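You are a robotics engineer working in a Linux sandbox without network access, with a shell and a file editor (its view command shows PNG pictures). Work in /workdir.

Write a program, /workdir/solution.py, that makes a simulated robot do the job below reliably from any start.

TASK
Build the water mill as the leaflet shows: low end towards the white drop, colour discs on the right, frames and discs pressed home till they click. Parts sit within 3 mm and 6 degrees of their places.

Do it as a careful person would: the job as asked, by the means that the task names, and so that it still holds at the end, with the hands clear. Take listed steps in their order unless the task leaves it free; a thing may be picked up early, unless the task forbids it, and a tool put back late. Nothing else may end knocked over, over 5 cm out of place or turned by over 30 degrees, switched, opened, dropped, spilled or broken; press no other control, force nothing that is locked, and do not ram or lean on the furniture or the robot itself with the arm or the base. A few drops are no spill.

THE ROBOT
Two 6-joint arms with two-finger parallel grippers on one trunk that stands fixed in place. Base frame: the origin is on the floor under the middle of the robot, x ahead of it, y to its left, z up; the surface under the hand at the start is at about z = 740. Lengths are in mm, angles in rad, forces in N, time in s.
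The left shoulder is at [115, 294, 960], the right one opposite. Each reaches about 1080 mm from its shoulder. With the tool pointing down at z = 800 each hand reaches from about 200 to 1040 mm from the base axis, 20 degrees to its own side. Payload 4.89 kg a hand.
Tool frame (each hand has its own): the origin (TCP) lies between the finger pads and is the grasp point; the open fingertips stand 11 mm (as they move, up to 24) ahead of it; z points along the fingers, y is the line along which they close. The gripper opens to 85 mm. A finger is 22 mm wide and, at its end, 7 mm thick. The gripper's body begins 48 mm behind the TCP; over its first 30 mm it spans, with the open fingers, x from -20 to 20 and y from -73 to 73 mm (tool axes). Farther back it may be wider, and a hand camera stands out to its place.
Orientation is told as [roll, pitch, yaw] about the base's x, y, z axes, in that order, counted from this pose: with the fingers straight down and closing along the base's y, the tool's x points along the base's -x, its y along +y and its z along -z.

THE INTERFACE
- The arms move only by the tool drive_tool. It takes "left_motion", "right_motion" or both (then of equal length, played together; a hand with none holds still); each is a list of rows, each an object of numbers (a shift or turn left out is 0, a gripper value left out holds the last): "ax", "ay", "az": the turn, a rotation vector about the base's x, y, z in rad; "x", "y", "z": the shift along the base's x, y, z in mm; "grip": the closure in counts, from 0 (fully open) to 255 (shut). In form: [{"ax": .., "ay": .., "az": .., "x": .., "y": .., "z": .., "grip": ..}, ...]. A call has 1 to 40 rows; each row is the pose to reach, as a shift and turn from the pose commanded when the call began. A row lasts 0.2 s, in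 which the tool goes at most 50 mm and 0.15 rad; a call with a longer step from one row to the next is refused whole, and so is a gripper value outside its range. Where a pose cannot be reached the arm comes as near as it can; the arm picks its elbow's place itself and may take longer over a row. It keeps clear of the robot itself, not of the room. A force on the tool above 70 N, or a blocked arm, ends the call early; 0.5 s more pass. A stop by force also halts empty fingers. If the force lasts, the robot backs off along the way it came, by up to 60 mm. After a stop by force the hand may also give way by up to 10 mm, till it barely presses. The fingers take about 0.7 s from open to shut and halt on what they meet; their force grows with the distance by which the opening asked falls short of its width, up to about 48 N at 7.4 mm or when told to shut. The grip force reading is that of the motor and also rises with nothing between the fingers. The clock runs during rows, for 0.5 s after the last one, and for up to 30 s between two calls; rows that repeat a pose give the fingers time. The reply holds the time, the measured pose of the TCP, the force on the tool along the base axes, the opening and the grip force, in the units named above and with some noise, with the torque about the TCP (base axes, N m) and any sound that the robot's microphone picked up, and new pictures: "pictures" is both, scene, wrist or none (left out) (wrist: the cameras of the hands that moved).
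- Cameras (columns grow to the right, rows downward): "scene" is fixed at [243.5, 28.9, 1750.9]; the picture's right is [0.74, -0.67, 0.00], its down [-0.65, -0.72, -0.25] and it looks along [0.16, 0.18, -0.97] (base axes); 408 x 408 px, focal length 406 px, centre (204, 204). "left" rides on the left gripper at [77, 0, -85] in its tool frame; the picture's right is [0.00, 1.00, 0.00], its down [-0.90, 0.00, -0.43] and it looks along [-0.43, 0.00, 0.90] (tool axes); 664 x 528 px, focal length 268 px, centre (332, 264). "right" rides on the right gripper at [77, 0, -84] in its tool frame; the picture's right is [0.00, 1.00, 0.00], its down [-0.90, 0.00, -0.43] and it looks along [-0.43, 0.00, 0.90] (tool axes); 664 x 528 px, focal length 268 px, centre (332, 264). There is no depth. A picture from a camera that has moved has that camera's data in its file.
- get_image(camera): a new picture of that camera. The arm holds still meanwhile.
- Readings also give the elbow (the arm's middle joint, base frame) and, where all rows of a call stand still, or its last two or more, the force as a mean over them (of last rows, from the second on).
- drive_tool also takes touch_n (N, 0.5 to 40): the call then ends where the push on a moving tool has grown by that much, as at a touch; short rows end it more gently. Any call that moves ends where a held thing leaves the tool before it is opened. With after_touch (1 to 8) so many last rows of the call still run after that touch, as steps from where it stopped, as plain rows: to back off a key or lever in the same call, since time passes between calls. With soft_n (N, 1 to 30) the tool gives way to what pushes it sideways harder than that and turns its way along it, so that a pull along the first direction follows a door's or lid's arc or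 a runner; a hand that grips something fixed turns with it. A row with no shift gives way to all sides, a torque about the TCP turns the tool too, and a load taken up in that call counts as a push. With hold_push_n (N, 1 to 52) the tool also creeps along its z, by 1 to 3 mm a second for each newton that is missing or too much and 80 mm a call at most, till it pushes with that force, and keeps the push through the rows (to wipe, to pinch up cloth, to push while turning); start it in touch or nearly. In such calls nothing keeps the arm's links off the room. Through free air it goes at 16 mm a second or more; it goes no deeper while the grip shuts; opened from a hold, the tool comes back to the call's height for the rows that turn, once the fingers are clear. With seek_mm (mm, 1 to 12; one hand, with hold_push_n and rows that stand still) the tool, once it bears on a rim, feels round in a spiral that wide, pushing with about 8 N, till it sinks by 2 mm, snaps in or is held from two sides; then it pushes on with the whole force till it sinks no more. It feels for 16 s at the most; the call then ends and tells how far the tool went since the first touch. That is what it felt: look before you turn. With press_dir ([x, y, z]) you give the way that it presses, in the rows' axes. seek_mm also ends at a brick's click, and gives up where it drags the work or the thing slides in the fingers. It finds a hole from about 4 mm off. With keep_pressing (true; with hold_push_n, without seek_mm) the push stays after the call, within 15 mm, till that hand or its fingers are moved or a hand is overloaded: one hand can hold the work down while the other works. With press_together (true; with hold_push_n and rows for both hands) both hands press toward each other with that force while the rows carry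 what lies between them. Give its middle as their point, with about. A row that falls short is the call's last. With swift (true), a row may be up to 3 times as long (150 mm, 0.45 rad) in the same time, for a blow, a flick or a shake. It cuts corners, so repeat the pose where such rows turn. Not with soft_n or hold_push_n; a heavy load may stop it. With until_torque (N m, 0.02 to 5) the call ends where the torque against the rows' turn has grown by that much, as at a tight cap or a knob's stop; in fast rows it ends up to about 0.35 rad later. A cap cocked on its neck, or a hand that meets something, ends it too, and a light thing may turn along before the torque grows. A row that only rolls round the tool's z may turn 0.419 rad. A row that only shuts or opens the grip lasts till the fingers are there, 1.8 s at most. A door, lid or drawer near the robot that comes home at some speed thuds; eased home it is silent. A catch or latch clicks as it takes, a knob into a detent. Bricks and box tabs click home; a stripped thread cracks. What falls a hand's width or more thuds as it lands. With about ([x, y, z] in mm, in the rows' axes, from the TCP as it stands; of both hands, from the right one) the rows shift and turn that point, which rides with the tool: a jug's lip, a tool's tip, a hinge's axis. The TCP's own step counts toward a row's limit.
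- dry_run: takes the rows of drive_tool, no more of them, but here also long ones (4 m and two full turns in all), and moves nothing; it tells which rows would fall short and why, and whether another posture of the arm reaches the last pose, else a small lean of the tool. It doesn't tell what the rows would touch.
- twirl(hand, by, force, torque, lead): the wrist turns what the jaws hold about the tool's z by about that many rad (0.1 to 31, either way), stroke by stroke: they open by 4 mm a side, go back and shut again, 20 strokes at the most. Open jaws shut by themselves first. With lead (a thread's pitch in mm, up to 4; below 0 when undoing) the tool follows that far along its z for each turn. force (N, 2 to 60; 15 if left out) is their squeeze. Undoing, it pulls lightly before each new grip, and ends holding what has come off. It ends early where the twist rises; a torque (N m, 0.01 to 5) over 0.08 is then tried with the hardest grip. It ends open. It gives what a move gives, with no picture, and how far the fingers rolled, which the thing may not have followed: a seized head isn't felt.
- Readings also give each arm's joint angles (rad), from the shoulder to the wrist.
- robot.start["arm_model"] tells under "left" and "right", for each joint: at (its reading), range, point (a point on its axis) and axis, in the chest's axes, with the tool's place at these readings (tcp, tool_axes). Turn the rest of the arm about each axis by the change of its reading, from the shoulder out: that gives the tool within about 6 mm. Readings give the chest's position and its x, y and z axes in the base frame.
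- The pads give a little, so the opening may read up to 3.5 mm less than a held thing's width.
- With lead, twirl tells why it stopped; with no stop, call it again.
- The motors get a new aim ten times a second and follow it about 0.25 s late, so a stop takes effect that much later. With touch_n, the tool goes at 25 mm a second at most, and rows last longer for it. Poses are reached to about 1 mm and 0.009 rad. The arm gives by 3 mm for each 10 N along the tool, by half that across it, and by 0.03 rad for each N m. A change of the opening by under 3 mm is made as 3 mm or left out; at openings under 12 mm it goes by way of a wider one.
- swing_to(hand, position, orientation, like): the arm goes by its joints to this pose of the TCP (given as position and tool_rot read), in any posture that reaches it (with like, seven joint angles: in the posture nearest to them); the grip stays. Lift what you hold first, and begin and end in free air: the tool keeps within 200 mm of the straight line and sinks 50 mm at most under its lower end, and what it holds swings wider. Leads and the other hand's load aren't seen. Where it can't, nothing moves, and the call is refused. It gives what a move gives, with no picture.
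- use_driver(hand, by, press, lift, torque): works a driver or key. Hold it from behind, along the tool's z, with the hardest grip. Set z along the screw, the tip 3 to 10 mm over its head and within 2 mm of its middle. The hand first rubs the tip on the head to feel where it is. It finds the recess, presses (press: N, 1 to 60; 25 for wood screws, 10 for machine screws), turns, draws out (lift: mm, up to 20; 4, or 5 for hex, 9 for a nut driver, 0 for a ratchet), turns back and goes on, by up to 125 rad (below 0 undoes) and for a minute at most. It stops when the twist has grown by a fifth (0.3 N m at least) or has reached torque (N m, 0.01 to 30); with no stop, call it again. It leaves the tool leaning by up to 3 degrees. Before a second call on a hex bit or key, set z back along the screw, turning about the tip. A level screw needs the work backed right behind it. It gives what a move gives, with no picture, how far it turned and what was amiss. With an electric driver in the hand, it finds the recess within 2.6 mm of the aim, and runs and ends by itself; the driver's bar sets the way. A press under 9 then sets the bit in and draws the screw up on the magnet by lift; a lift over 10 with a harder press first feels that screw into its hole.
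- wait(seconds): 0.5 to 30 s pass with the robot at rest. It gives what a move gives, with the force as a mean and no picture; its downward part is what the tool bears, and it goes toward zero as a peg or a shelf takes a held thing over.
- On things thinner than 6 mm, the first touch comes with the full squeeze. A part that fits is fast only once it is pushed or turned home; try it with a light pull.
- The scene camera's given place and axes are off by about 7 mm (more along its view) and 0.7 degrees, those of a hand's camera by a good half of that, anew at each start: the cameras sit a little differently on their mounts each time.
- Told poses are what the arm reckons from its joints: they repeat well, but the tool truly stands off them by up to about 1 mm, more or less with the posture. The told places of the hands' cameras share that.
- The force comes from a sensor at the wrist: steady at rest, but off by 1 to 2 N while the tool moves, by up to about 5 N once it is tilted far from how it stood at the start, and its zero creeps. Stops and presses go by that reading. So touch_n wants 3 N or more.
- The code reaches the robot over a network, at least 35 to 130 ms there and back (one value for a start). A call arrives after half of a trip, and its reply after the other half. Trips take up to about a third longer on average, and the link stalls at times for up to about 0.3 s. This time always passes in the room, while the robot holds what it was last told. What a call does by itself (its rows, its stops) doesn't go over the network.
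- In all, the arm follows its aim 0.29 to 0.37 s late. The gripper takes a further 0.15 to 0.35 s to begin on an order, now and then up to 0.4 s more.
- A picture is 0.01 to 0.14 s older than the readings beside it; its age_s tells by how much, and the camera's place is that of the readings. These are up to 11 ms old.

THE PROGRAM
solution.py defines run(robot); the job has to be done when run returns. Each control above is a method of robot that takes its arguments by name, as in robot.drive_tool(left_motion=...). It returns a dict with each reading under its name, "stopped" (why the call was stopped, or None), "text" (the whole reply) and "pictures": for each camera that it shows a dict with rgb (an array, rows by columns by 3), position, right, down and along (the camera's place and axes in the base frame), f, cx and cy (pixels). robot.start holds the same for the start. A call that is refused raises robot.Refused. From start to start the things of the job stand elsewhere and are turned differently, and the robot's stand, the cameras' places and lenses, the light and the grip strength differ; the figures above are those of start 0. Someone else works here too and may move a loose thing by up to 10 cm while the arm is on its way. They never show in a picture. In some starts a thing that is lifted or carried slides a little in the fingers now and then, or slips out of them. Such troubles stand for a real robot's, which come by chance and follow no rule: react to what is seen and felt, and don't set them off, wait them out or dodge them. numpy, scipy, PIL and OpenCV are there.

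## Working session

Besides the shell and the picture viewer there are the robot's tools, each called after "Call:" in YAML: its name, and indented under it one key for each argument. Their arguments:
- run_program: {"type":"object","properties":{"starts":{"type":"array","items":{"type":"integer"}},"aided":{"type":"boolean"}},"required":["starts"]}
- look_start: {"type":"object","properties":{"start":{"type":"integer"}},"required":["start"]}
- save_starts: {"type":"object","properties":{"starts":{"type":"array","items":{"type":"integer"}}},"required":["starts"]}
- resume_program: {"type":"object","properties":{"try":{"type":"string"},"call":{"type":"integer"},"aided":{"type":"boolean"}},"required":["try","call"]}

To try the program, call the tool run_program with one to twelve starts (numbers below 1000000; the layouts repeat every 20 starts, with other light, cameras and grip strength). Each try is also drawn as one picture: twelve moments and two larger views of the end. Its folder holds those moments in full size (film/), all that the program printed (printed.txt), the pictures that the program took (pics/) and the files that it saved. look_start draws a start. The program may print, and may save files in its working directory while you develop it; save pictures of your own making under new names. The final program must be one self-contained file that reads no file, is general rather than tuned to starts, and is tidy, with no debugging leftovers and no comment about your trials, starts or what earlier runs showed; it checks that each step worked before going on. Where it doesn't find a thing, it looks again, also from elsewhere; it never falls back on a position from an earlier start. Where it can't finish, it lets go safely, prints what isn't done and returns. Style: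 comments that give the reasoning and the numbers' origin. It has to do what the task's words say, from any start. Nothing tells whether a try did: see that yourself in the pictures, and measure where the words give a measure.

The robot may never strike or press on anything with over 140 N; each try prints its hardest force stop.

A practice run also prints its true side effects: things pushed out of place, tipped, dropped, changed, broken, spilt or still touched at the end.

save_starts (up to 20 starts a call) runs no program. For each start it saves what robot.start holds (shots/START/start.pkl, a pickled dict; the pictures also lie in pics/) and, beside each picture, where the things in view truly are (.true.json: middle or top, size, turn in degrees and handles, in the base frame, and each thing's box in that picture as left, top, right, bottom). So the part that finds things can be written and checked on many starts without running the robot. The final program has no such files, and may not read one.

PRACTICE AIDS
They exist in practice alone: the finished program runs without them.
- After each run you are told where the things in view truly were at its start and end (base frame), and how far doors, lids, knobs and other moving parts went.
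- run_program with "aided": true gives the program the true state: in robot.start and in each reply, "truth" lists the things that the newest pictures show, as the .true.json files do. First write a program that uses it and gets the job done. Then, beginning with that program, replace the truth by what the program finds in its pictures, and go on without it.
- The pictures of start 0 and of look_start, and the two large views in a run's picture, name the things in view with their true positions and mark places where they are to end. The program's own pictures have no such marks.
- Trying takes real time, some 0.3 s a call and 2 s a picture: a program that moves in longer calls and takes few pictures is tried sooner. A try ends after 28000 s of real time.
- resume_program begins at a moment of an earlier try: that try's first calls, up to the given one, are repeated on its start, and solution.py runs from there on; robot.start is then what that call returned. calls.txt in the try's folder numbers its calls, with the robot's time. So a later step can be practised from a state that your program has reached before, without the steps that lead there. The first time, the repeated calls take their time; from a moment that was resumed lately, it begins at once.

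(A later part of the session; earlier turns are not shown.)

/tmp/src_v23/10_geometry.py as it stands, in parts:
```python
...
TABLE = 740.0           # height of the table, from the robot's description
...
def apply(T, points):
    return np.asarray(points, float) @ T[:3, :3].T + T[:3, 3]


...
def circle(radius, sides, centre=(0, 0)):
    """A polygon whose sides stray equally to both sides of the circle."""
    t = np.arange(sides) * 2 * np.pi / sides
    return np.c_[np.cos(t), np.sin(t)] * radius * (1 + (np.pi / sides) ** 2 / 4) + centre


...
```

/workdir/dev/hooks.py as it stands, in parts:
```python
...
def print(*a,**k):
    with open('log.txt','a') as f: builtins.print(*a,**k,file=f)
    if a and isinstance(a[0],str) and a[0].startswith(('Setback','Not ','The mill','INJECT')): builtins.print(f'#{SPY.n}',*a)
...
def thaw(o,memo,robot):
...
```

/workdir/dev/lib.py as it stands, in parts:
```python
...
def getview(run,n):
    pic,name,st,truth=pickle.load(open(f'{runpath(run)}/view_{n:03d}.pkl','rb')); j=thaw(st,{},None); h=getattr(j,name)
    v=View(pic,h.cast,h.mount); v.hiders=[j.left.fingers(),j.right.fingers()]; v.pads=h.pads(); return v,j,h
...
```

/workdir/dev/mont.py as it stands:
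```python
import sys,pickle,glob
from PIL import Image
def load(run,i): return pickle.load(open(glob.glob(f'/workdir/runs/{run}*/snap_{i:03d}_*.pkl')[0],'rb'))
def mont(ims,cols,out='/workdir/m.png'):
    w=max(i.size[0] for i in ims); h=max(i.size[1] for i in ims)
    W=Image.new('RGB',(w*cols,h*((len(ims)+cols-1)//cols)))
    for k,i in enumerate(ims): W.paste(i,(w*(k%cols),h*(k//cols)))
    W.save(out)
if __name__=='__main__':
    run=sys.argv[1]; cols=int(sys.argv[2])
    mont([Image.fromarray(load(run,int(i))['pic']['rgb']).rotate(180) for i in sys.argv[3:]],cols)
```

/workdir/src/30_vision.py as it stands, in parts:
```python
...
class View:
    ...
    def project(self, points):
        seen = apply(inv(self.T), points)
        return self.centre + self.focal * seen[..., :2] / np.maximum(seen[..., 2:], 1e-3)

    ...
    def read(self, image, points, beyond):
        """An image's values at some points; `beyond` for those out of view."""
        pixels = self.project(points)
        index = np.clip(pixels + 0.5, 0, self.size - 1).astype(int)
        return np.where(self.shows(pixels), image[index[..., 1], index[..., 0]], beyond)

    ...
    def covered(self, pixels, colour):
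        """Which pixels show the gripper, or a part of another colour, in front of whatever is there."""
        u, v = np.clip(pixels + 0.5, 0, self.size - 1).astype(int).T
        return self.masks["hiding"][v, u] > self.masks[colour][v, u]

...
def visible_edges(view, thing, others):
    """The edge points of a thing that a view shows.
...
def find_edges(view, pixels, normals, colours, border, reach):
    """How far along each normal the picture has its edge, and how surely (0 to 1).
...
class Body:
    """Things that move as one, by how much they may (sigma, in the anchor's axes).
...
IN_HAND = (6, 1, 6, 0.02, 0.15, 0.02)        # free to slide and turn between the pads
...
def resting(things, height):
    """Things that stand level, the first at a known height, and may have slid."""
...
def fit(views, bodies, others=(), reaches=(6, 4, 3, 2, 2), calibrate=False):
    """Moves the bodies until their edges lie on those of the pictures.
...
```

View /workdir/runs/027_start22/film.png

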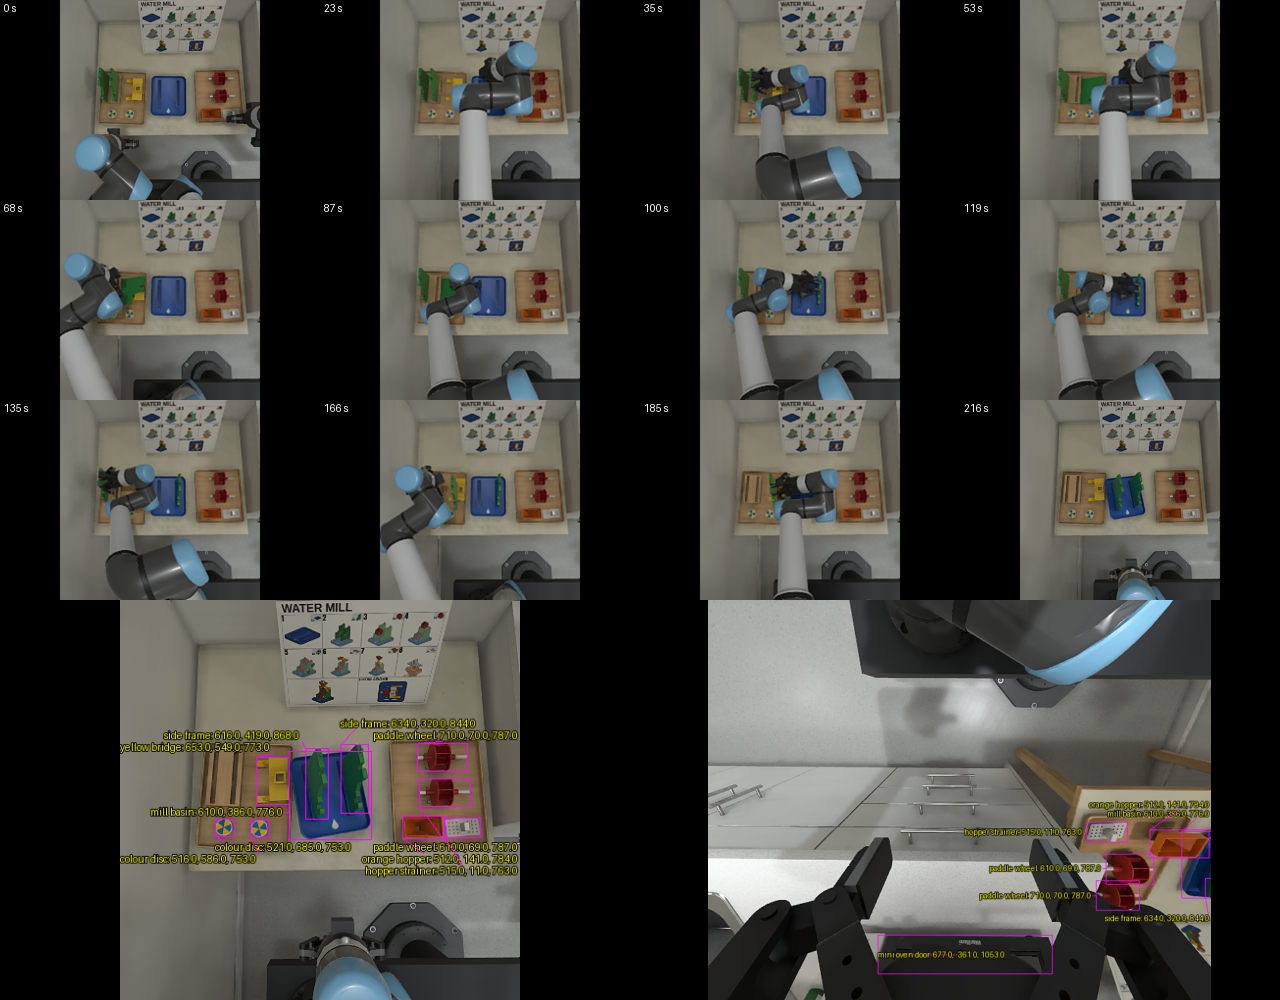

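```bash
cd /workdir && sed -n '/^#117/,$p' runs/027_start22/log.txt | cut -c1-220 | head -70; echo ======; sed -n '/^#93 /,/^#112/p' runs/027_start20/log.txt | cut -c1-220 | head -50
```

```text
#117 look left
   search frame [(0.57, [624.0, 542.0, 749.0], 178), (0.54, [643.0, 540.0, 749.0], 0), (0.53, [641.0, 540.0, 749.0], 0)]
   RECOGNISED frame 3 views near [664. 589. 798.] [613.1 540.6 785.8] [-1.25 -0.31  0.14]
   fit wheel sup 0.76 n 464 dx [ 0.04  0.08 -0.8 ] [ 0.12 -0.   -0.16] -> [613.3  78.3 786.2] [ 0.12 -0.    1.29]
   fit wheel sup 0.78 n 467 dx [-0.   -0.01 -0.73] [ 0.09  0.   -0.08] -> [713.3  80.4 786.3] [0.09 0.   1.69]
   fit bridge sup 0.85 n 552 dx [-1.85  1.43 -0.09] [-0.1  -0.13 -0.03] -> [651.1 545.4 744.9] [-0.1  -0.13 89.13]
   fit hopper sup 0.95 n 210 dx [-0.18  0.12 -0.41] [0.13 0.01 0.1 ] -> [512.6 142.  747.6] [0.13 0.01 1.1 ]
   fit disc sup 0.73 n 140 dx [0.06 0.26 0.1 ] [-0.    0.    3.26] -> [514.7 586.4 745.1] [-0.    0.    4.42]
   fit disc sup 0.65 n 178 dx [ 1.47 -2.59  0.12] [ 0. -0. -0.] -> [517.3 683.8 745.8] [   0.     -3.6  -107.33]
   fit strainer sup 0.99 n 125 dx [-0.05 -0.01  0.05] [-0.01 -0.    0.08] -> [519.6  11.6 745.1] [-0.01 -0.    4.1 ]
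== checkpoint 117 after call 117
===== second frame cpu 35
#119 t177.8 l 9r g166  p[610.1, 523.5, 996.1] F[-0.1, 1.8, 0.1] M[-0.21, 0.02, 0.01] o29.6  
#120 look left
   fit frame sup 0.88 n 91 dx [-0.01  0.28 -3.07] [0.17 0.03 0.17] -> [613.1 541.  782.8] [-1.08 -0.28  0.3 ]
#121 t179.1 l 2r  p[610.3, 523.6, 982.7] F[0.1, 2.1, 0.6] M[-0.29, 0.01, 0.03] o29.6  
#122 t181.2 l 7r {'touch_n': 8} p[610.3, 523.5, 948.7] F[-0.3, 1.6, 0.8] M[-0.24, -0.01, 0.01] o29.6  
#123 t182.7 l 2r g255  p[610.3, 523.5, 948.7] F[-1.1, 1.4, 0.5] M[-0.23, -0.04, -0.08] o26.4  
   TAKE frame [613.1 541.  782.8] [-1.08 -0.28  0.3 ] lean in part 55 dir [ 0.    0.82 -0.57] world [-0.    0.81 -0.59] w26.4
#124 t184.4 l 5r  p[610.5, 522.9, 973.0] F[-0.3, 2.3, 0.1] M[-0.37, 0.0, -0.04] o26.4  
#125 look left
   fit frame sup 0.93 n 164 dx [ 2.4  -0.92  0.85] [ 1.03  0.08 -1.08] -> [612.8 542.8 808.5] [-1.01 -0.6   1.68]
#127 t187.8 l 12r  p[631.6, 397.0, 947.2] F[0.2, 1.9, 0.2] M[-0.33, 0.05, 0.05] o26.4  
#128 look left
   fit frame sup 0.73 n 161 dx [ 0.65 -0.44 -0.77] [-0.06 -0.09  0.12] -> [632.6 419.2 784. ] [-0.11 -0.03 -0.39]
   fit basin sup 0.81 n 99 dx [ 0.98 -1.97 -1.26] [-0.04 -0.07 -0.25] -> [621.  366.2 738.7] [-0.04 -0.07 -0.58]
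#129 t189.2 l 2r  p[632.5, 396.0, 932.0] F[-0.2, 1.9, -0.1] M[-0.31, 0.01, -0.01] o26.4  
#130 look left
   fit frame sup 0.71 n 160 dx [ 0.19 -0.12  0.01] [-0.03  0.02 -0.06] -> [633.6 418.4 769. ] [-0.09 -0.1  -0.38]
   fit basin sup 0.85 n 84 dx [-0.42 -0.45 -1.21] [-0.04 -0.08 -0.2 ] -> [620.5 365.7 738.8] [-0.04 -0.08 -0.79]
#131 t190.6 l 2r  p[632.5, 395.0, 929.0] F[-0.1, 2.1, -0.1] M[-0.32, 0.02, 0.01] o26.4  
#132 t195.1 l 19r {'touch_n': 5} p[632.3, 394.7, 910.4] F[0.2, 1.9, 1.1] M[-0.16, 0.03, 0.03] o26.4 stopped in row 19 (left hand): the force on the tool changed by as much as was asked; the commanded pose now l 
#133 look left
   fit frame sup 0.75 n 141 dx [0.14 0.1  0.28] [-0.06 -0.11  0.09] -> [633.6 417.4 747.3] [-0.08 -0.06 -0.94]
   fit basin sup 0.89 n 72 dx [ 0.55 -0.55 -1.2 ] [-0.04 -0.05 -0.4 ] -> [621.1 365.2 738.8] [-0.04 -0.05 -1.19]
#134 t197.5 l 7r  p[632.7, 395.2, 910.2] F[-1.0, 0.6, 9.8] M[-0.08, 0.15, 0.0] o26.4  
#135 t199.6 l 7r  p[632.5, 395.5, 910.0] F[-0.3, 0.7, 16.3] M[0.07, 0.06, -0.08] o26.4  
#136 t201.7 l 7r  p[632.9, 396.7, 909.6] F[-1.1, 0.8, 24.5] M[0.09, 0.09, 0.13] o26.4  
#137 t203.8 l 7r  p[633.0, 397.1, 909.3] F[-3.8, 0.4, 31.2] M[0.3, 0.0, -0.19] o26.4  
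#138 t205.9 l 7r  p[632.9, 397.3, 907.8] F[-5.9, 0.3, 36.9] M[0.49, 0.08, 0.04] o26.4  
#139 t208.0 l 7r  p[632.4, 395.5, 908.9] F[-0.8, 2.2, -3.9] M[-0.15, -0.05, -0.1] o26.4  {'heard': 'snap'}
#140 t209.5 l 2r g166  p[632.5, 394.9, 909.3] F[-0.7, 1.3, -3.8] M[-0.1, -0.06, -0.09] o29.2  
#141 t211.2 l 5r  p[631.8, 395.4, 954.6] F[-0.1, 1.7, -4.5] M[-0.16, 0.03, -0.02] o29.2  
#142 look left
   fit frame sup 0.04 n 94 dx [-1.33 -0.09  0.11] [ 0.03 -0.72  0.69] -> [633.9 416.9 746.9] [-0.02 -0.77 -0.49]
   fit basin sup 0.02 n 50 dx [-0.77  0.33 -0.  ] [-0.    0.    0.53] -> [620.3 365.5 740. ] [-0.    0.   -0.66]
#144 t215.6 l 15r  p[289.9, 379.6, 1120.3] F[0.1, -1.1, 0.2] M[0.17, 0.02, 0.0] o29.2  
The mill is built.
======
#93 look left
   search frame [(0.74, [529.0, 525.0, 748.0], 4), (0.23, [572.0, 554.0, 749.0], -133), (0.21, [564.0, 527.0, 749.0], -133)]
   RECOGNISED frame 2 views near [561. 571. 798.] [529.5 525.3 747.9] [0.05 0.04 4.31]
   fit wheel sup 0.88 n 486 dx [ 0.22  0.04 -0.78] [ 0.26 -0.   -0.04] -> [506.1 -94.7 786.2] [ 0.26 -0.   -0.14]
   fit wheel sup 0.80 n 491 dx [-0.07  0.33 -0.79] [0.19 0.   0.21] -> [606.  -95.3 786.2] [0.19 0.   0.31]
   fit bridge sup 0.89 n 832 dx [-0.03  0.01 -0.2 ] [-0.07 -0.23  0.02] -> [535.8 368.1 744.8] [-0.07 -0.23 93.99]
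   fit hopper sup 0.96 n 210 dx [ 0.08  0.15 -0.6 ] [-0.01  0.14  0.03] -> [408.5 -28.5 747.4] [-0.01  0.14 -0.34]
   fit disc sup 0.80 n 171 dx [-0.63  0.5  -0.03] [-0.    0.01  7.44] -> [387.6 477.3 745. ] [-0.    0.01  1.68]
   fit disc sup 0.81 n 174 dx [ 0.07  0.15 -0.12] [-0.01  0.01 -4.34] -> [394.9 377.8 744.9] [-0.01  0.01 -0.89]
   fit strainer sup 0.99 n 137 dx [0.06 0.25 0.1 ] [-0.03 -0.01  0.  ] -> [ 410.3 -158.3  745.1] [-0.03 -0.01  2.53]
== checkpoint 093 after call 93
===== second frame cpu 25
#95 t144.0 l 16r g166  p[529.3, 504.2, 957.5] F[-1.0, -2.8, -0.6] M[0.39, -0.05, -0.16] o30.1  
#96 look left
   fit frame sup 0.92 n 86 dx [-0.21 -0.31  0.17] [-0.04 -0.03 -0.17] -> [529.4 524.9 748. ] [0.01 0.02 4.13]
#97 t145.3 l 2r  p[529.3, 504.1, 948.3] F[-1.1, -2.7, -0.9] M[0.41, -0.07, -0.17] o30.1  
#98 t147.6 l 8r {'touch_n': 8} p[529.4, 504.1, 912.7] F[-0.7, -3.1, -0.4] M[0.39, -0.02, -0.12] o30.1  
#99 t149.0 l 2r g255  p[529.4, 504.1, 912.7] F[-1.0, -3.0, -0.4] M[0.41, -0.06, -0.14] o26.5  
   TAKE frame [529.4 524.9 748. ] [0.01 0.02 4.13] lean in part 55 dir [ 0.    0.82 -0.57] world [-0.06  0.82 -0.57] w26.4
#100 t150.7 l 5r  p[529.3, 504.3, 938.3] F[-1.3, -2.4, -2.2] M[0.43, -0.05, -0.18] o26.5  
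#101 look left
   fit frame sup 0.89 n 158 dx [ 0.97 -0.75  1.67] [ 0.05 -0.6  -0.48] -> [529.3 525.3 773.3] [-0.59 -0.28  4.49]
#103 t155.3 l 17r  p[523.6, 193.6, 948.2] F[-0.8, -2.9, -1.0] M[0.33, -0.02, -0.1] o26.5  
#104 look left
   fit frame sup 0.64 n 159 dx [ 0.17  0.03 -0.39] [ 0.21 -0.02  0.13] -> [523.5 216.6 783.8] [ 0.2   0.37 -0.23]
   fit basin sup 0.56 n 72 dx [ 1.1  -2.42 -0.15] [-0.01  0.   -0.37] -> [513.4 162.8 739.9] [-0.01  0.   -0.59]
#105 t156.9 l 2r  p[525.1, 192.0, 934.8] F[-1.2, -3.1, -1.9] M[0.45, -0.05, -0.14] o26.5  
#106 look left
   fit frame sup 0.61 n 159 dx [ 0.28 -0.17 -0.26] [-0.07  0.08 -0.07] -> [526.6 215.3 770.9] [ 0.33 -0.19 -0.68]
   fit basin sup 0.50 n 56 dx [-0.42  1.68 -0.36] [-0.15 -0.13  0.29] -> [513.  164.4 739.6] [-0.15 -0.13 -0.3 ]
#107 t158.3 l 2r  p[524.9, 192.1, 930.8] F[-1.3, -3.2, -1.8] M[0.43, -0.04, -0.13] o26.5  
#108 t159.8 l 19r {'touch_n': 5} p[525.2, 192.1, 929.4] F[-1.3, -3.6, -0.7] M[0.5, -0.11, -0.16] o26.5 stopped in row 4 (left hand): the force on the tool changed by as much as was asked; the commanded pose now li 
#109 look left
   fit frame sup 0.54 n 158 dx [ 0.02 -0.04  0.66] [-0.05 -0.18  0.21] -> [526.5 214.2 764.8] [-0.31 -0.14 -0.75]
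   fit basin sup 0.46 n 68 dx [-0.82  1.97 -0.45] [-0.14 -0.17  0.24] -> [512.6 164.7 739.5] [-0.14 -0.17 -0.36]
   search frame [(0.55, [526.0, 214.0, 765.0], -1), (0.5, [536.0, 221.0, 760.0], -2), (0.45, [528.0, 216.0, 764.0], -1)]
   fit frame sup 0.54 n 159 dx [ 0.21 -0.01 -0.11] [ 0.02  0.   -0.01] -> [526.5 214.2 764.9] [-0.31 -0.12 -0.76]
   fit basin sup 0.45 n 67 dx [ 0.01  0.07 -0.45] [-0.15 -0.17  0.04] -> [512.6 164.8 739.5] [-0.15 -0.17 -0.32]
Setback: the frame is not where it was.
#110 t161.8 l 6r {'touch_n': 4} p[525.2, 192.0, 929.4] F[-1.4, -3.1, 0.3] M[0.47, -0.11, -0.1] o26.5 stopped in row 2 (left hand): the force on the tool changed by as much as was asked; the commanded pose now li 
#111 t163.1 l 2r g166  p[525.2, 192.0, 929.4] F[-1.0, -3.1, -1.0] M[0.47, -0.05, -0.13] o29.2  
#112 t164.8 l 5r  p[525.1, 192.1, 974.2] F[-1.0, -3.3, -1.4] M[0.54, -0.06, -0.11] o29.2  
```

```bash
cd /workdir && python3 -c "
from PIL import Image
fs=['runs/027_start20/rec_132.jpg','runs/027_start25/rec_095.jpg','runs/027_start27/rec_100.jpg','runs/027_start29/rec_089.jpg']
W=Image.new('RGB',(1500,4*398))
for k,f in enumerate(fs): W.paste(Image.open(f).resize((1500,398)),(0,398*k))
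W.save('m.png')"
```

```text
(no output)
```

View /workdir/m.png

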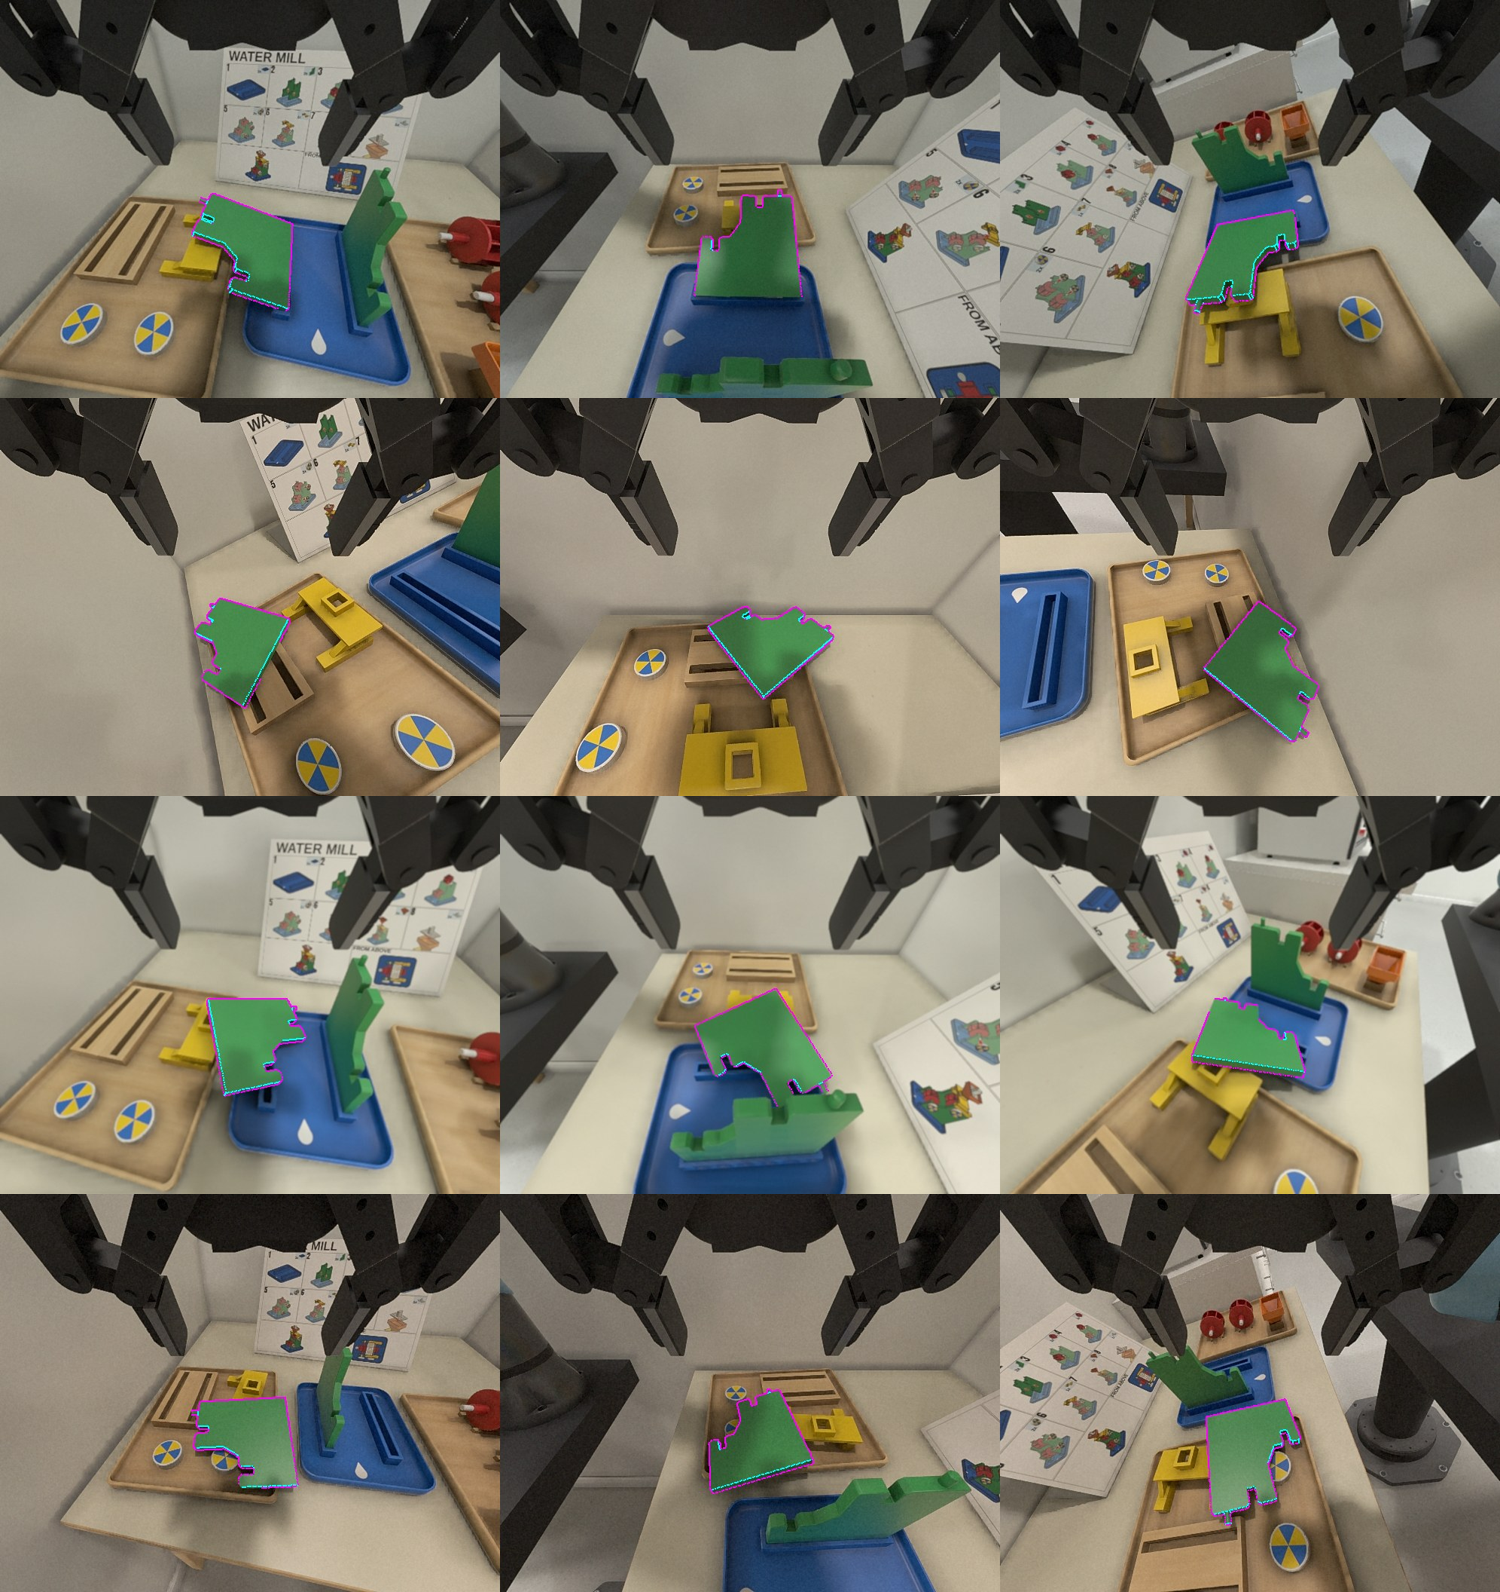

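```bash
cd /workdir && cat dev/lib.py dev/m4.py dev/build.py; cat dev/mock.py | head -120; cat dev/mockall.sh
```

```text
import sys,glob,pickle,json,time
sys.path.insert(0,'/workdir/dev')
exec(''.join(open(f).read() for f in sorted(glob.glob('/workdir/src/[0-9]*.py'))))
from PIL import Image
from mont import load,mont
def overlay(view,things,sc=2,crop=None,others=()):
    im=cv2.resize((255*(view.image/255.)**0.8).astype('uint8'),None,fx=sc,fy=sc,interpolation=cv2.INTER_CUBIC)
    allp=[]
    for t in things:
        P,n,c,_,s=visible_edges(view,t,[o for o in [*things,*others] if o is not t]+(view.hiders if t.shape.name!='pads' else [])); uv=view.project(apply(t.T,P)); allp.append(uv)
        for p,sl in zip(uv,s):
            q=np.round((p+0.5)*sc-0.5).astype(int); k=1+(sc>1.5); im[q[1]:q[1]+k,q[0]:q[0]+k]=(255,0,255) if sl else (0,255,255)
    if crop and allp:
        a=np.vstack(allp); lo=np.maximum(a.min(0)-crop,0)*sc; hi=(a.max(0)+crop)*sc
        im=im[int(lo[1]):int(hi[1]),int(lo[0]):int(hi[0])]
    return Image.fromarray(im[::-1,::-1].copy())
NAMES={'mill basin':(BASIN,90,740),'side frame':(FRAME,90,749),'paddle wheel':(WHEEL,-93+3,787),'colour disc':(DISC,0,745),'yellow bridge':(BRIDGE,90,745),'orange hopper':(HOPPER,90,748),'hopper strainer':(STRAINER,90,745),'frame tray':(TRAY,90,740),'wheel tray':(TRAY,90,740)}
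def true_things(lst):
    out=[]
    for t in lst:
        if t['name'] in NAMES:
            sh,dy,z=NAMES[t['name']]; out.append(Thing(sh,shift(*t['centre'][:2],z)@spun('z',t['yaw']+dy)))
    return out
def show(T): return f"{T[:3,3].round(1)} {Rotation.from_matrix(T[:3,:3]).as_euler('xyz',True).round(2)}"
_h=open('/workdir/dev/hooks.py').read()
SHAPES={k:s for k,s in list(globals().items()) if isinstance(s,Shape)}
class Spy: pass
exec(_h[_h.index('def freeze'):_h.index('def checkpoint')])
def runpath(run):
    r,_,st=str(run).partition('_'); return glob.glob(f'/workdir/runs/{int(r):03d}_start{st or "*"}')[0]
def getview(run,n):
    pic,name,st,truth=pickle.load(open(f'{runpath(run)}/view_{n:03d}.pkl','rb')); j=thaw(st,{},None); h=getattr(j,name)
    v=View(pic,h.cast,h.mount); v.hiders=[j.left.fingers(),j.right.fingers()]; v.pads=h.pads(); return v,j,h
def getcp(run,name): return thaw(pickle.load(open(f'{runpath(run)}/cp_{name}.pkl','rb'))[1],{},None)
np.set_printoptions(suppress=True,linewidth=200)
def residuals(v,t,others,key=None):
    P,n,c,s,b=visible_edges(v,t,[o for o in others if o is not t]+v.hiders); W=apply(t.T,P)
    m,su=find_edges(v,v.project(W),n,c,b,2); d=apply(inv(v.T),W)[:,2]; mm=m*d/v.focal
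    G={}
    for p,x,w,sl,nn,cc in zip(P,mm,su,s,n,c): G.setdefault(key(p,sl,nn,cc),[]).append((x,w))
    for k in sorted(G):
        a=np.array(G[k]); ok=a[:,1]>0.15
        if len(a)>=5: print('     ',k,len(a),ok.sum(),round(np.median(a[ok,0]),2) if ok.any() else None)
def why(j,h,T,opening,ignore=()):
    a=posture(h.side,T)
    if a is None: return 'IK'
    b=h.balls(T,opening)
    if b is None: return f'roll{a[0][5]:.1f}'
    best=[]
    def d(planes): 
        x=(b[:,:3]@planes[:,:3].T+planes[:,3]).max(1)-b[:,3]; return x.min(),x.argmin()
    for k,p in enumerate(j.room): best.append((*d(p),f'room{k}'))
    for t in j.things:
        if t is not h.load and t not in ignore:
            for p in t.blocks(): best.append((*d(p),t.shape.name))
    o=j.other(h); ob=o.balls(o.T); x=norm(b[:,None,:3]-ob[:,:3],axis=2)-b[:,3:]-ob[:,3]; best.append((x.min(),x.min(1).argmin(),'arm'))
    c,k,nm=min(best); part=['upper','elbow','fore','w1','w2','w3','body','cam','finger','load'][np.searchsorted([7,10,19,23,26,31,32,34,52],k,side='right')]
    return f'{c:.0f}:{part}-{nm}'
# python3 dev/m4.py run_start:file ... -> m.png (2 columns)
import sys,glob,pickle
from PIL import Image
ims=[]
for a in sys.argv[1:]:
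    r,n=a.split(':'); r,st=r.split('_'); d=glob.glob(f'/workdir/runs/{int(r):03d}_start{st}')[0]
    if n[0]=='f': ims.append(Image.open(f'{d}/fit_{int(n[1:]):03d}.jpg').resize((664,528),Image.LANCZOS))
    else: ims.append(Image.fromarray(pickle.load(open(f'{d}/view_{int(n):03d}.pkl','rb'))[0]['rgb'][::-1,::-1]))
W=Image.new('RGB',(1328,528*((len(ims)+1)//2)))
for k,i in enumerate(ims): W.paste(i,(664*(k%2),528*(k//2)))
W.save('/workdir/m.png')
# python3 dev/build.py [exp.py] [checkpoint.pkl] [-v N]   (no arguments: the clean program)
import sys,glob,base64,zlib,pickle
a=sys.argv[1:]; v=1
if '-v' in a: i=a.index('-v'); v=int(a[i+1]); del a[i:i+2]
s=''.join(open(f).read() for f in sorted(glob.glob('/workdir/src/[0-9]*.py'))).rstrip()+'\n'
if a:
    st=None
    if len(a)>1:
        raw=open(glob.glob(a[1])[0],'rb').read(); st=base64.b64encode(zlib.compress(raw)).decode(); print('resume after call',pickle.loads(raw)[0])
    s+=f'\nVERBOSE={v}\nDRAW={int(v>0)}\nSTATE={st!r}\n'+open('/workdir/dev/hooks.py').read()+open(a[0]).read()+'\nrun=guarded(run)\n'
compile(s,'solution.py','exec'); open('/workdir/solution.py','w').write(s)
# offline reach check: perfect robot, true things
exec(open('/workdir/dev/lib.py').read())
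class Fake:
    class Refused(Exception): pass
    def __init__(s,st): s.start=st
class Mock(Job):
    def reachable(s,hand,poses): return True
    def drive(s,paths,grip=None,**o):
        for h,p in paths.items():
            if not h.can_follow([h.aim]+list(p)): s.log.append('!follow')
            if h.load: s.high=max(s.high,max(apply(T@h.hold,h.load.shape.skin)[:,2].min() for T in p)-TABLE)
            h.T=h.aim=p[-1]; s.rowcount+=len(p)
            if grip is not None: h.opening=grip if grip or not s.width else s.width
            if h.load: h.load.T=h.T@h.hold
        s.clicks+=1
        return {'stopped':None}
    def look(s,h): return 1
    def measure(s,h,*a,**k): pass
    def refind(s,v,t): return True
    def misplaced(s,*a): return False
    def examine(s,shape,p,f): s.log.append('turned'); s.things.append(s.cur); s.cur.T=righted(shape,s.cur.T); return s.cur
    def usable(s,hand,thing,grips,T=None):
        for g in super().usable(hand,thing,grips,T):
            if T is None: s.width=g.width
            yield g
    def take(s,hand,thing,grips,*a):
        s.cur=thing; s.high=0
        g=super().take(hand,thing,grips,*a); s.width=0; s.log.append(f'g{s.place.grips.index(g)}' if g in s.place.grips else 'spare' if g else 'none'); return g
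    def fit_in(s,*a): super().fit_in(*a); s.log.append(f'h{s.high:.0f}')
    def feel(s,h,goal,force,*a):
        s.drive({h:[shift(z=5*(force==4))@goal]}); return False
    def poke(s,hand,p,w):
        T=super().poke(hand,p,w); s.log.append(f'{hand.name[0]}{np.degrees(np.arccos(-T[2,2])):.0f}'); return T
def truth(n):
    out={}
    for f in glob.glob(f'/workdir/shots/{n}/pics/*.true.json'):
        for t in json.load(open(f))['things']: out[(t['name'],tuple(t['centre']))]=t
    return list(out.values())
def setup(n):
    st=pickle.load(open(f'/workdir/shots/{n}/start.pkl','rb')); j=Mock(Fake(st)); j.log=[]; j.width=0; j.rowcount=0; j.high=0
    for t in true_things(truth(n)):
        if t.shape is DISC: t.T=shift(*t.place)
        j.things.append(t)
    fr=sorted(j.loose(FRAME),key=lambda t:t.place[1])
    if sum(t.shape is TRAY for t in j.things)<2: j.things.append(Thing(TRAY,fr[0].T@shift(-47,-35,-9)))
    j.basin=[t for t in j.things if t.shape is BASIN][0]; j.mill=[j.basin]
    for t in j.things:
        if t.shape is TRAY: j.trays[1 if t.place[1]>j.basin.place[1] else -1]=t
    for t in j.loose(WHEEL): t.T=shift(*t.place)@spun('z',heading(j.trays[-1].T))@shift(y=9)
    j.things+=[Thing(STANDS[t.shape],t.T) for t in j.loose(WHEEL,HOPPER)]+[Thing(RACK,fr[0].T@shift(y=28.5))]
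    j.furnish(); return j
def do(j,place):
    j.place=place; j.log.append('|')
    while not j.is_done(place): j.build(place)
if __name__=='__main__':
    for n in map(int,sys.argv[1:]) if sys.argv[1:] else range(20):
        j=setup(n); t0=time.time()
        if j.missing(): j.log.append(f'(missing {len(j.missing())})')
        try:
            j.park(j.right)
            for place in j.places: do(j,place)
            j.log.append(f'| v{len(j.look_round(apply(j.basin.T,(0,0,170)),330))}'); j.park(j.left)
        except Trouble as e: j.log.append(f'FAIL {place.name}: {e!r}')
        print(n,' '.join(j.log).replace(' | ','|'),j.rowcount,f'{time.time()-t0:.0f}s',flush=True)
cd /workdir; (python3 dev/mock.py 0 1 2 3 4 5 6 7 8 9 > /tmp/m1.txt 2>&1 &  python3 dev/mock.py 10 11 12 13 14 15 16 17 18 19 > /tmp/m2.txt 2>&1; wait); cat /tmp/m1.txt /tmp/m2.txt
```

```bash
cd /workdir && python3 dev/m4.py 27_20:f109 27_20:f104 27_22:f133 27_22:f120 2>&1 | tail -3
```

```text
(no output)
```

View /workdir/m.png

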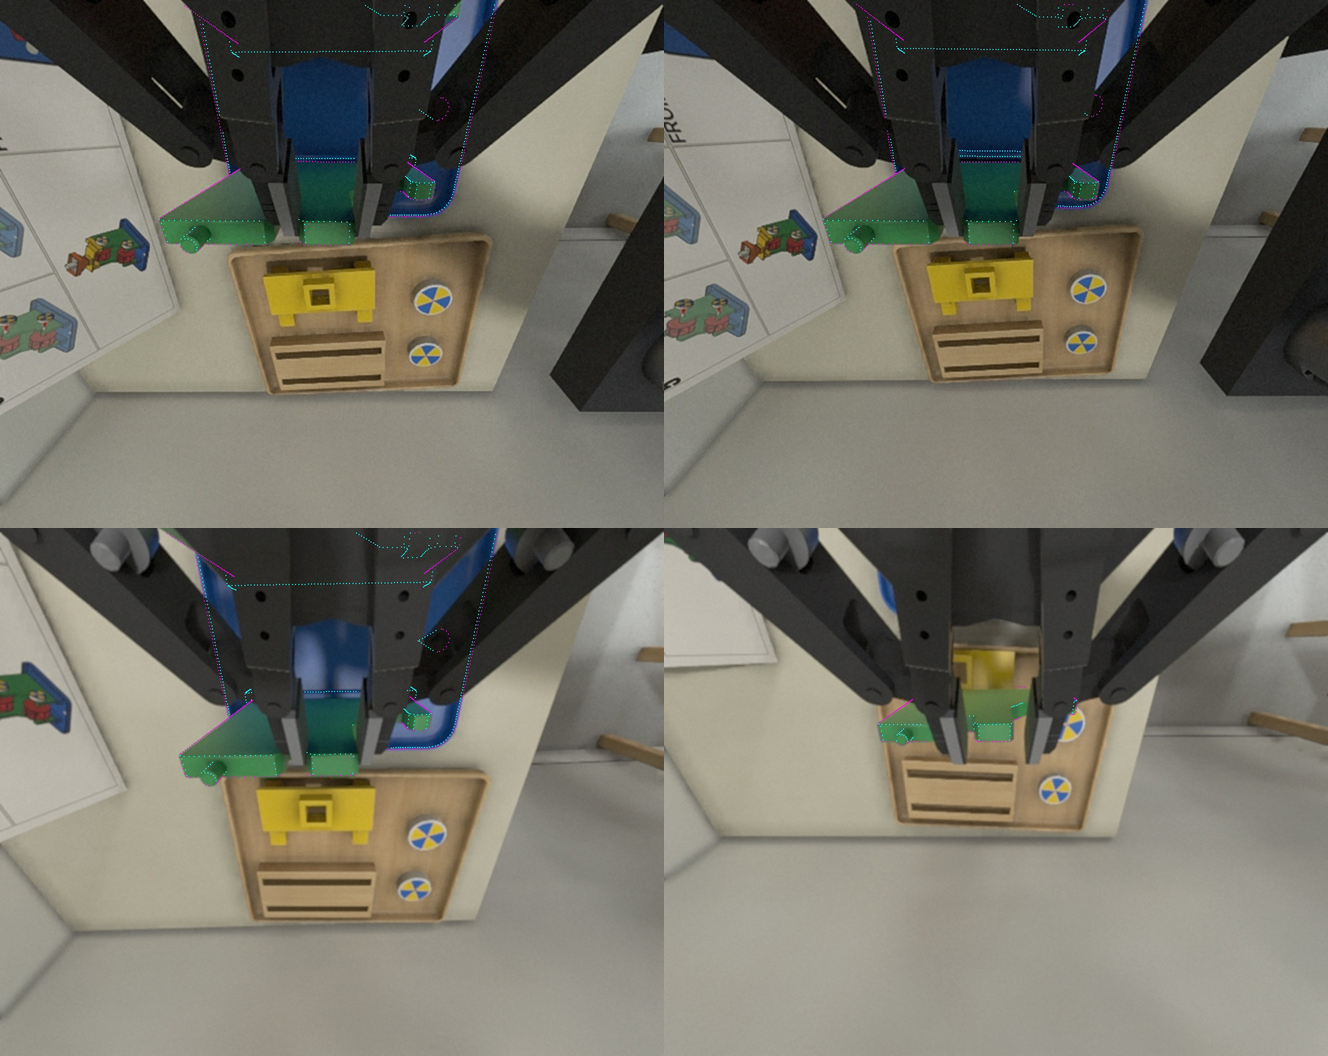

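```bash
cd /workdir && cat >> dev/lib.py <<'EOF'
def supportpic(v,things,others,sc=4,crop=None):
    im=cv2.resize((255*(v.image/255.)**0.6).astype('uint8'),None,fx=sc,fy=sc,interpolation=cv2.INTER_CUBIC)
    for t in things:
        P,n,c,s,b=visible_edges(v,t,[o for o in dict.fromkeys([*things,*others]) if o is not t]+v.hiders); uv=v.project(apply(t.T,P))
        if len(P)<5: continue
        m,su=find_edges(v,uv,n,c,b,2); cov=v.covered(uv-2*n,t.shape.colour)
        for p,sl,mm,ss,cc in zip(uv,s,m,su,cov):
            q=np.round((p+0.5)*sc-0.5).astype(int)
            col=(90,90,90) if cc else (0,255,0) if ss>0.2 and abs(mm)<1.2 else (255,160,0) if ss>0.2 else (255,0,0)
            cv2.circle(im,tuple(map(int,q)),2 if sl else 1,col,-1)
    im=im[::-1,::-1]
    if crop: im=im[crop[1]*sc:crop[3]*sc,crop[0]*sc:crop[2]*sc]
    return Image.fromarray(im.copy())
EOF
cat > /tmp/a.py <<'EOF'
exec(open('/workdir/dev/lib.py').read())
v,j,h=getview('27_20',109)
held,mill=Body([h.load],h.T,IN_HAND),resting(j.mill,TABLE)
fit([v],[held,mill],j.things,(8,6,4,3,2,2)); print(held.support,mill.support)
supportpic(v,[h.load]+j.mill,j.things,4,(150,0,510,270)).save('/workdir/m.png')
EOF
python3 /tmp/a.py
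```

```text
0.5379746835443038 0.45588235294117646
```

View /workdir/m.png

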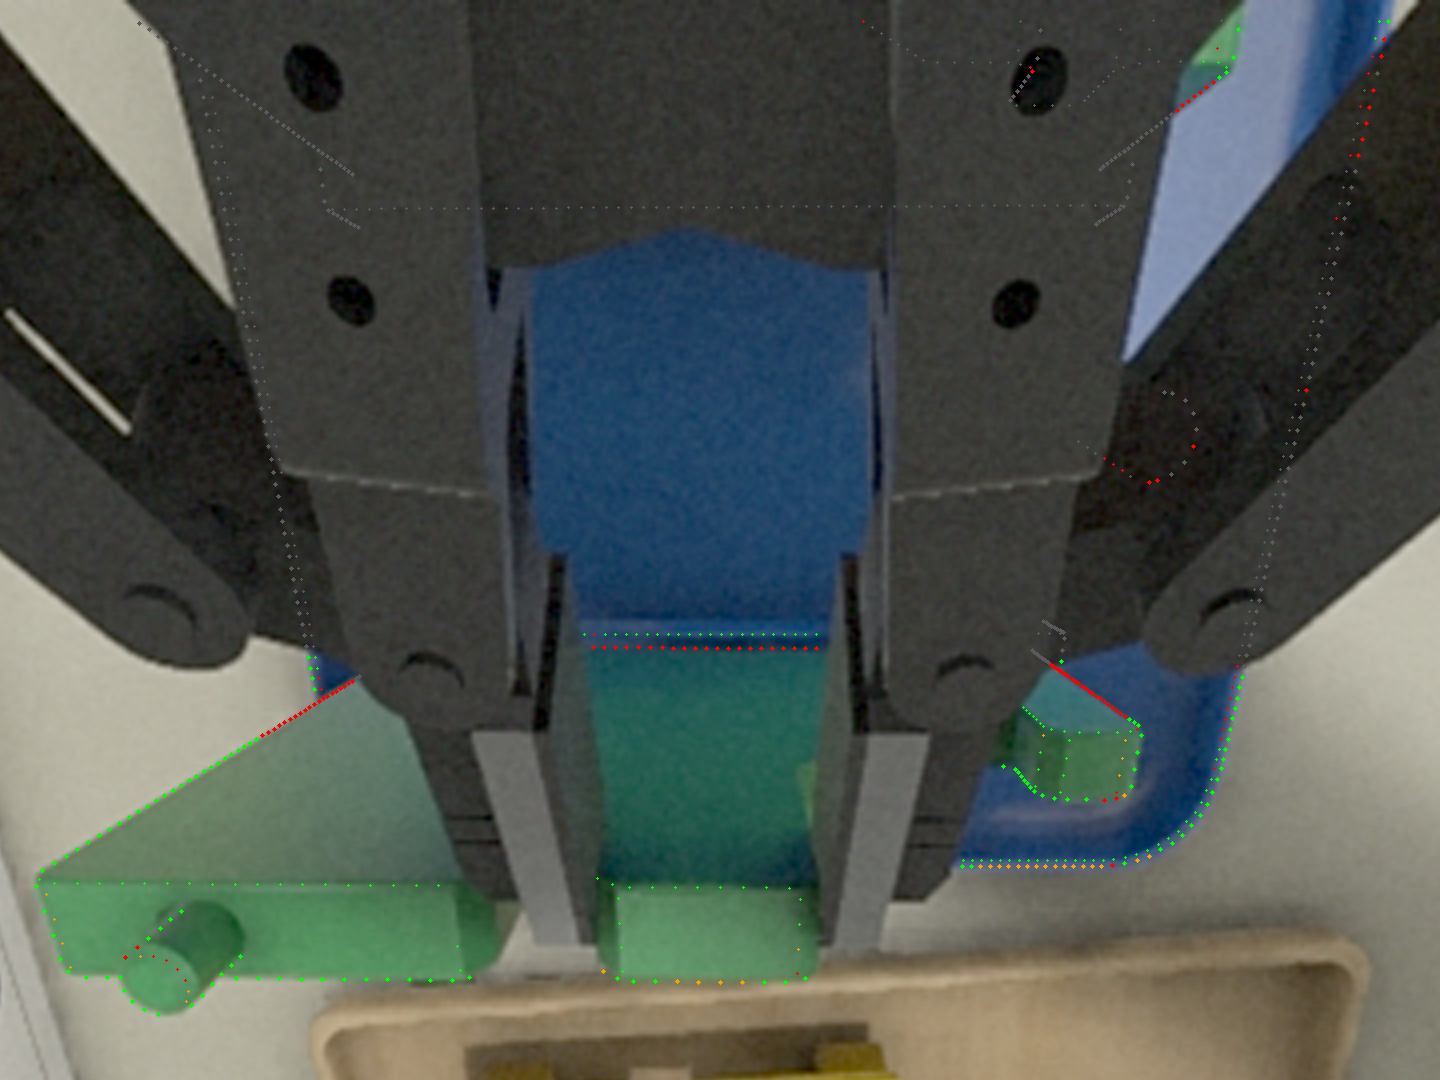

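```bash
cd /workdir && cat > /tmp/a.py <<'EOF'
exec(open('/workdir/dev/lib.py').read())
import os
for d in sorted(glob.glob('/workdir/runs/02[1-7]_start*')):
    if '024_' in d: continue
    fs=sorted(glob.glob(d+'/view_*.pkl'))
    if len(fs)<4: continue
    H=np.zeros(10); n=0
    for f in fs[:3]:
        pic,name,st,_=pickle.load(open(f,'rb')); j=thaw(st,{},None)
        sm=(cv2.GaussianBlur(pic['rgb'].astype(np.float32),(0,0),0.6)/j.left.cast).astype(np.float32)
        h,s,v=cv2.split(cv2.cvtColor(sm,cv2.COLOR_RGB2HSV)); m=(s>0.25)&(v>40)
        H+=np.histogram(h[m],[150,160,170,180,190,195,200,205,210,215,260])[0]
    print(os.path.basename(d),(H/H[-3:].sum()*1000).round().astype(int))
v,j,h=getview('27_20',109)
sm=(cv2.GaussianBlur(v.image,(0,0),0.6)/h.cast).astype(np.float32); hsv=cv2.cvtColor(sm,cv2.COLOR_RGB2HSV)[::-1,::-1]
print(hsv[150:175:2,325].round(2)); print(hsv[166:180:2,415].round(2)); print(hsv[174:190:3,232].round(2))
EOF
python3 /tmp/a.py
```

```text
021_start1 [  0   0   0   0   0   0   0   1   5 994]
021_start2 [  0   0   0   0   0   0   0   2   5 993]
021_start3 [  0   0   0   0   0   0   0   2   4 994]
021_start4 [  0   0   0   0   0   0   0   1   9 990]
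021_start5 [  0   0   0   0   0   0   0   1   5 995]
021_start6 [  0   0   0   0   0   0   0   1   2 997]
022_start10 [  0   0   0   0   0   0   0   0   4 996]
022_start11 [  0   0   0   0   0   0   0   3   2 996]
022_start12 [  0   0   0   0   0   0   0   1   8 992]
022_start13 [  0   0   0   0   0   0   0   1   5 994]
022_start5 [  0   0   0   0   0   0   0   1   5 994]
022_start7 [  0   0   0   0   0   0   0   1   7 992]
022_start8 [  0   0   0   0   0   0   0   1   8 992]
022_start9 [  0   0   0   0   0   0   1   1   7 992]
023_start14 [  0   0   0   0   0   0   0   2   7 991]
023_start15 [  0   0   0   0   0   0   0   3   5 992]
023_start16 [  0   0   0   0   0   0   0   1   8 990]
023_start17 [  0   0   0   0   0   0   0   1   8 991]
025_start11 [  0   0   0   0   0   0   0   3   1 996]
025_start15 [  0   0   0   0   0   0   0   3   5 992]
025_start17 [  0   0   0   0   0   0   0   1   8 991]
025_start4 [  0   0   0   0   0   0   0   1   9 990]
027_start20 [  0   0   0   0   0   0   0   1  11 987]
027_start22 [  0   0   0   0   0   0   0   2   5 994]
027_start23 [  0   0   0   0   0   0   0   2   5 993]
027_start25 [  0   0   0   0   0   0   0   1   9 990]
027_start27 [  0   0   0   0   0   0   0   1  12 987]
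027_start29 [  0   0   0   0   0   0   0   1   8 991]
[[216.95   0.88  42.88]
 [217.77   0.94  39.55]
 [217.28   0.91  45.49]
 [214.62   0.9   63.46]
 [213.88   0.82  64.33]
 [210.07   0.96  31.99]
 [195.28   0.82  35.63]
 [187.92   0.84  40.73]
 [188.76   0.85  42.99]
 [185.78   0.88  40.83]
 [182.18   0.83  40.96]
 [179.23   0.8   42.39]
 [172.45   0.8   47.42]]
[[216.21   0.59  48.02]
 [204.34   0.63  67.39]
 [190.15   0.61  71.68]
 [186.33   0.65  70.13]
 [187.44   0.67  69.15]
 [187.03   0.66  67.35]
 [186.9    0.62  64.85]]
[[155.83   0.22  72.01]
 [142.58   0.24  77.49]
 [134.41   0.24  73.67]
 [128.84   0.24  76.54]
 [132.9    0.27  75.64]
 [129.78   0.26  74.08]]
```

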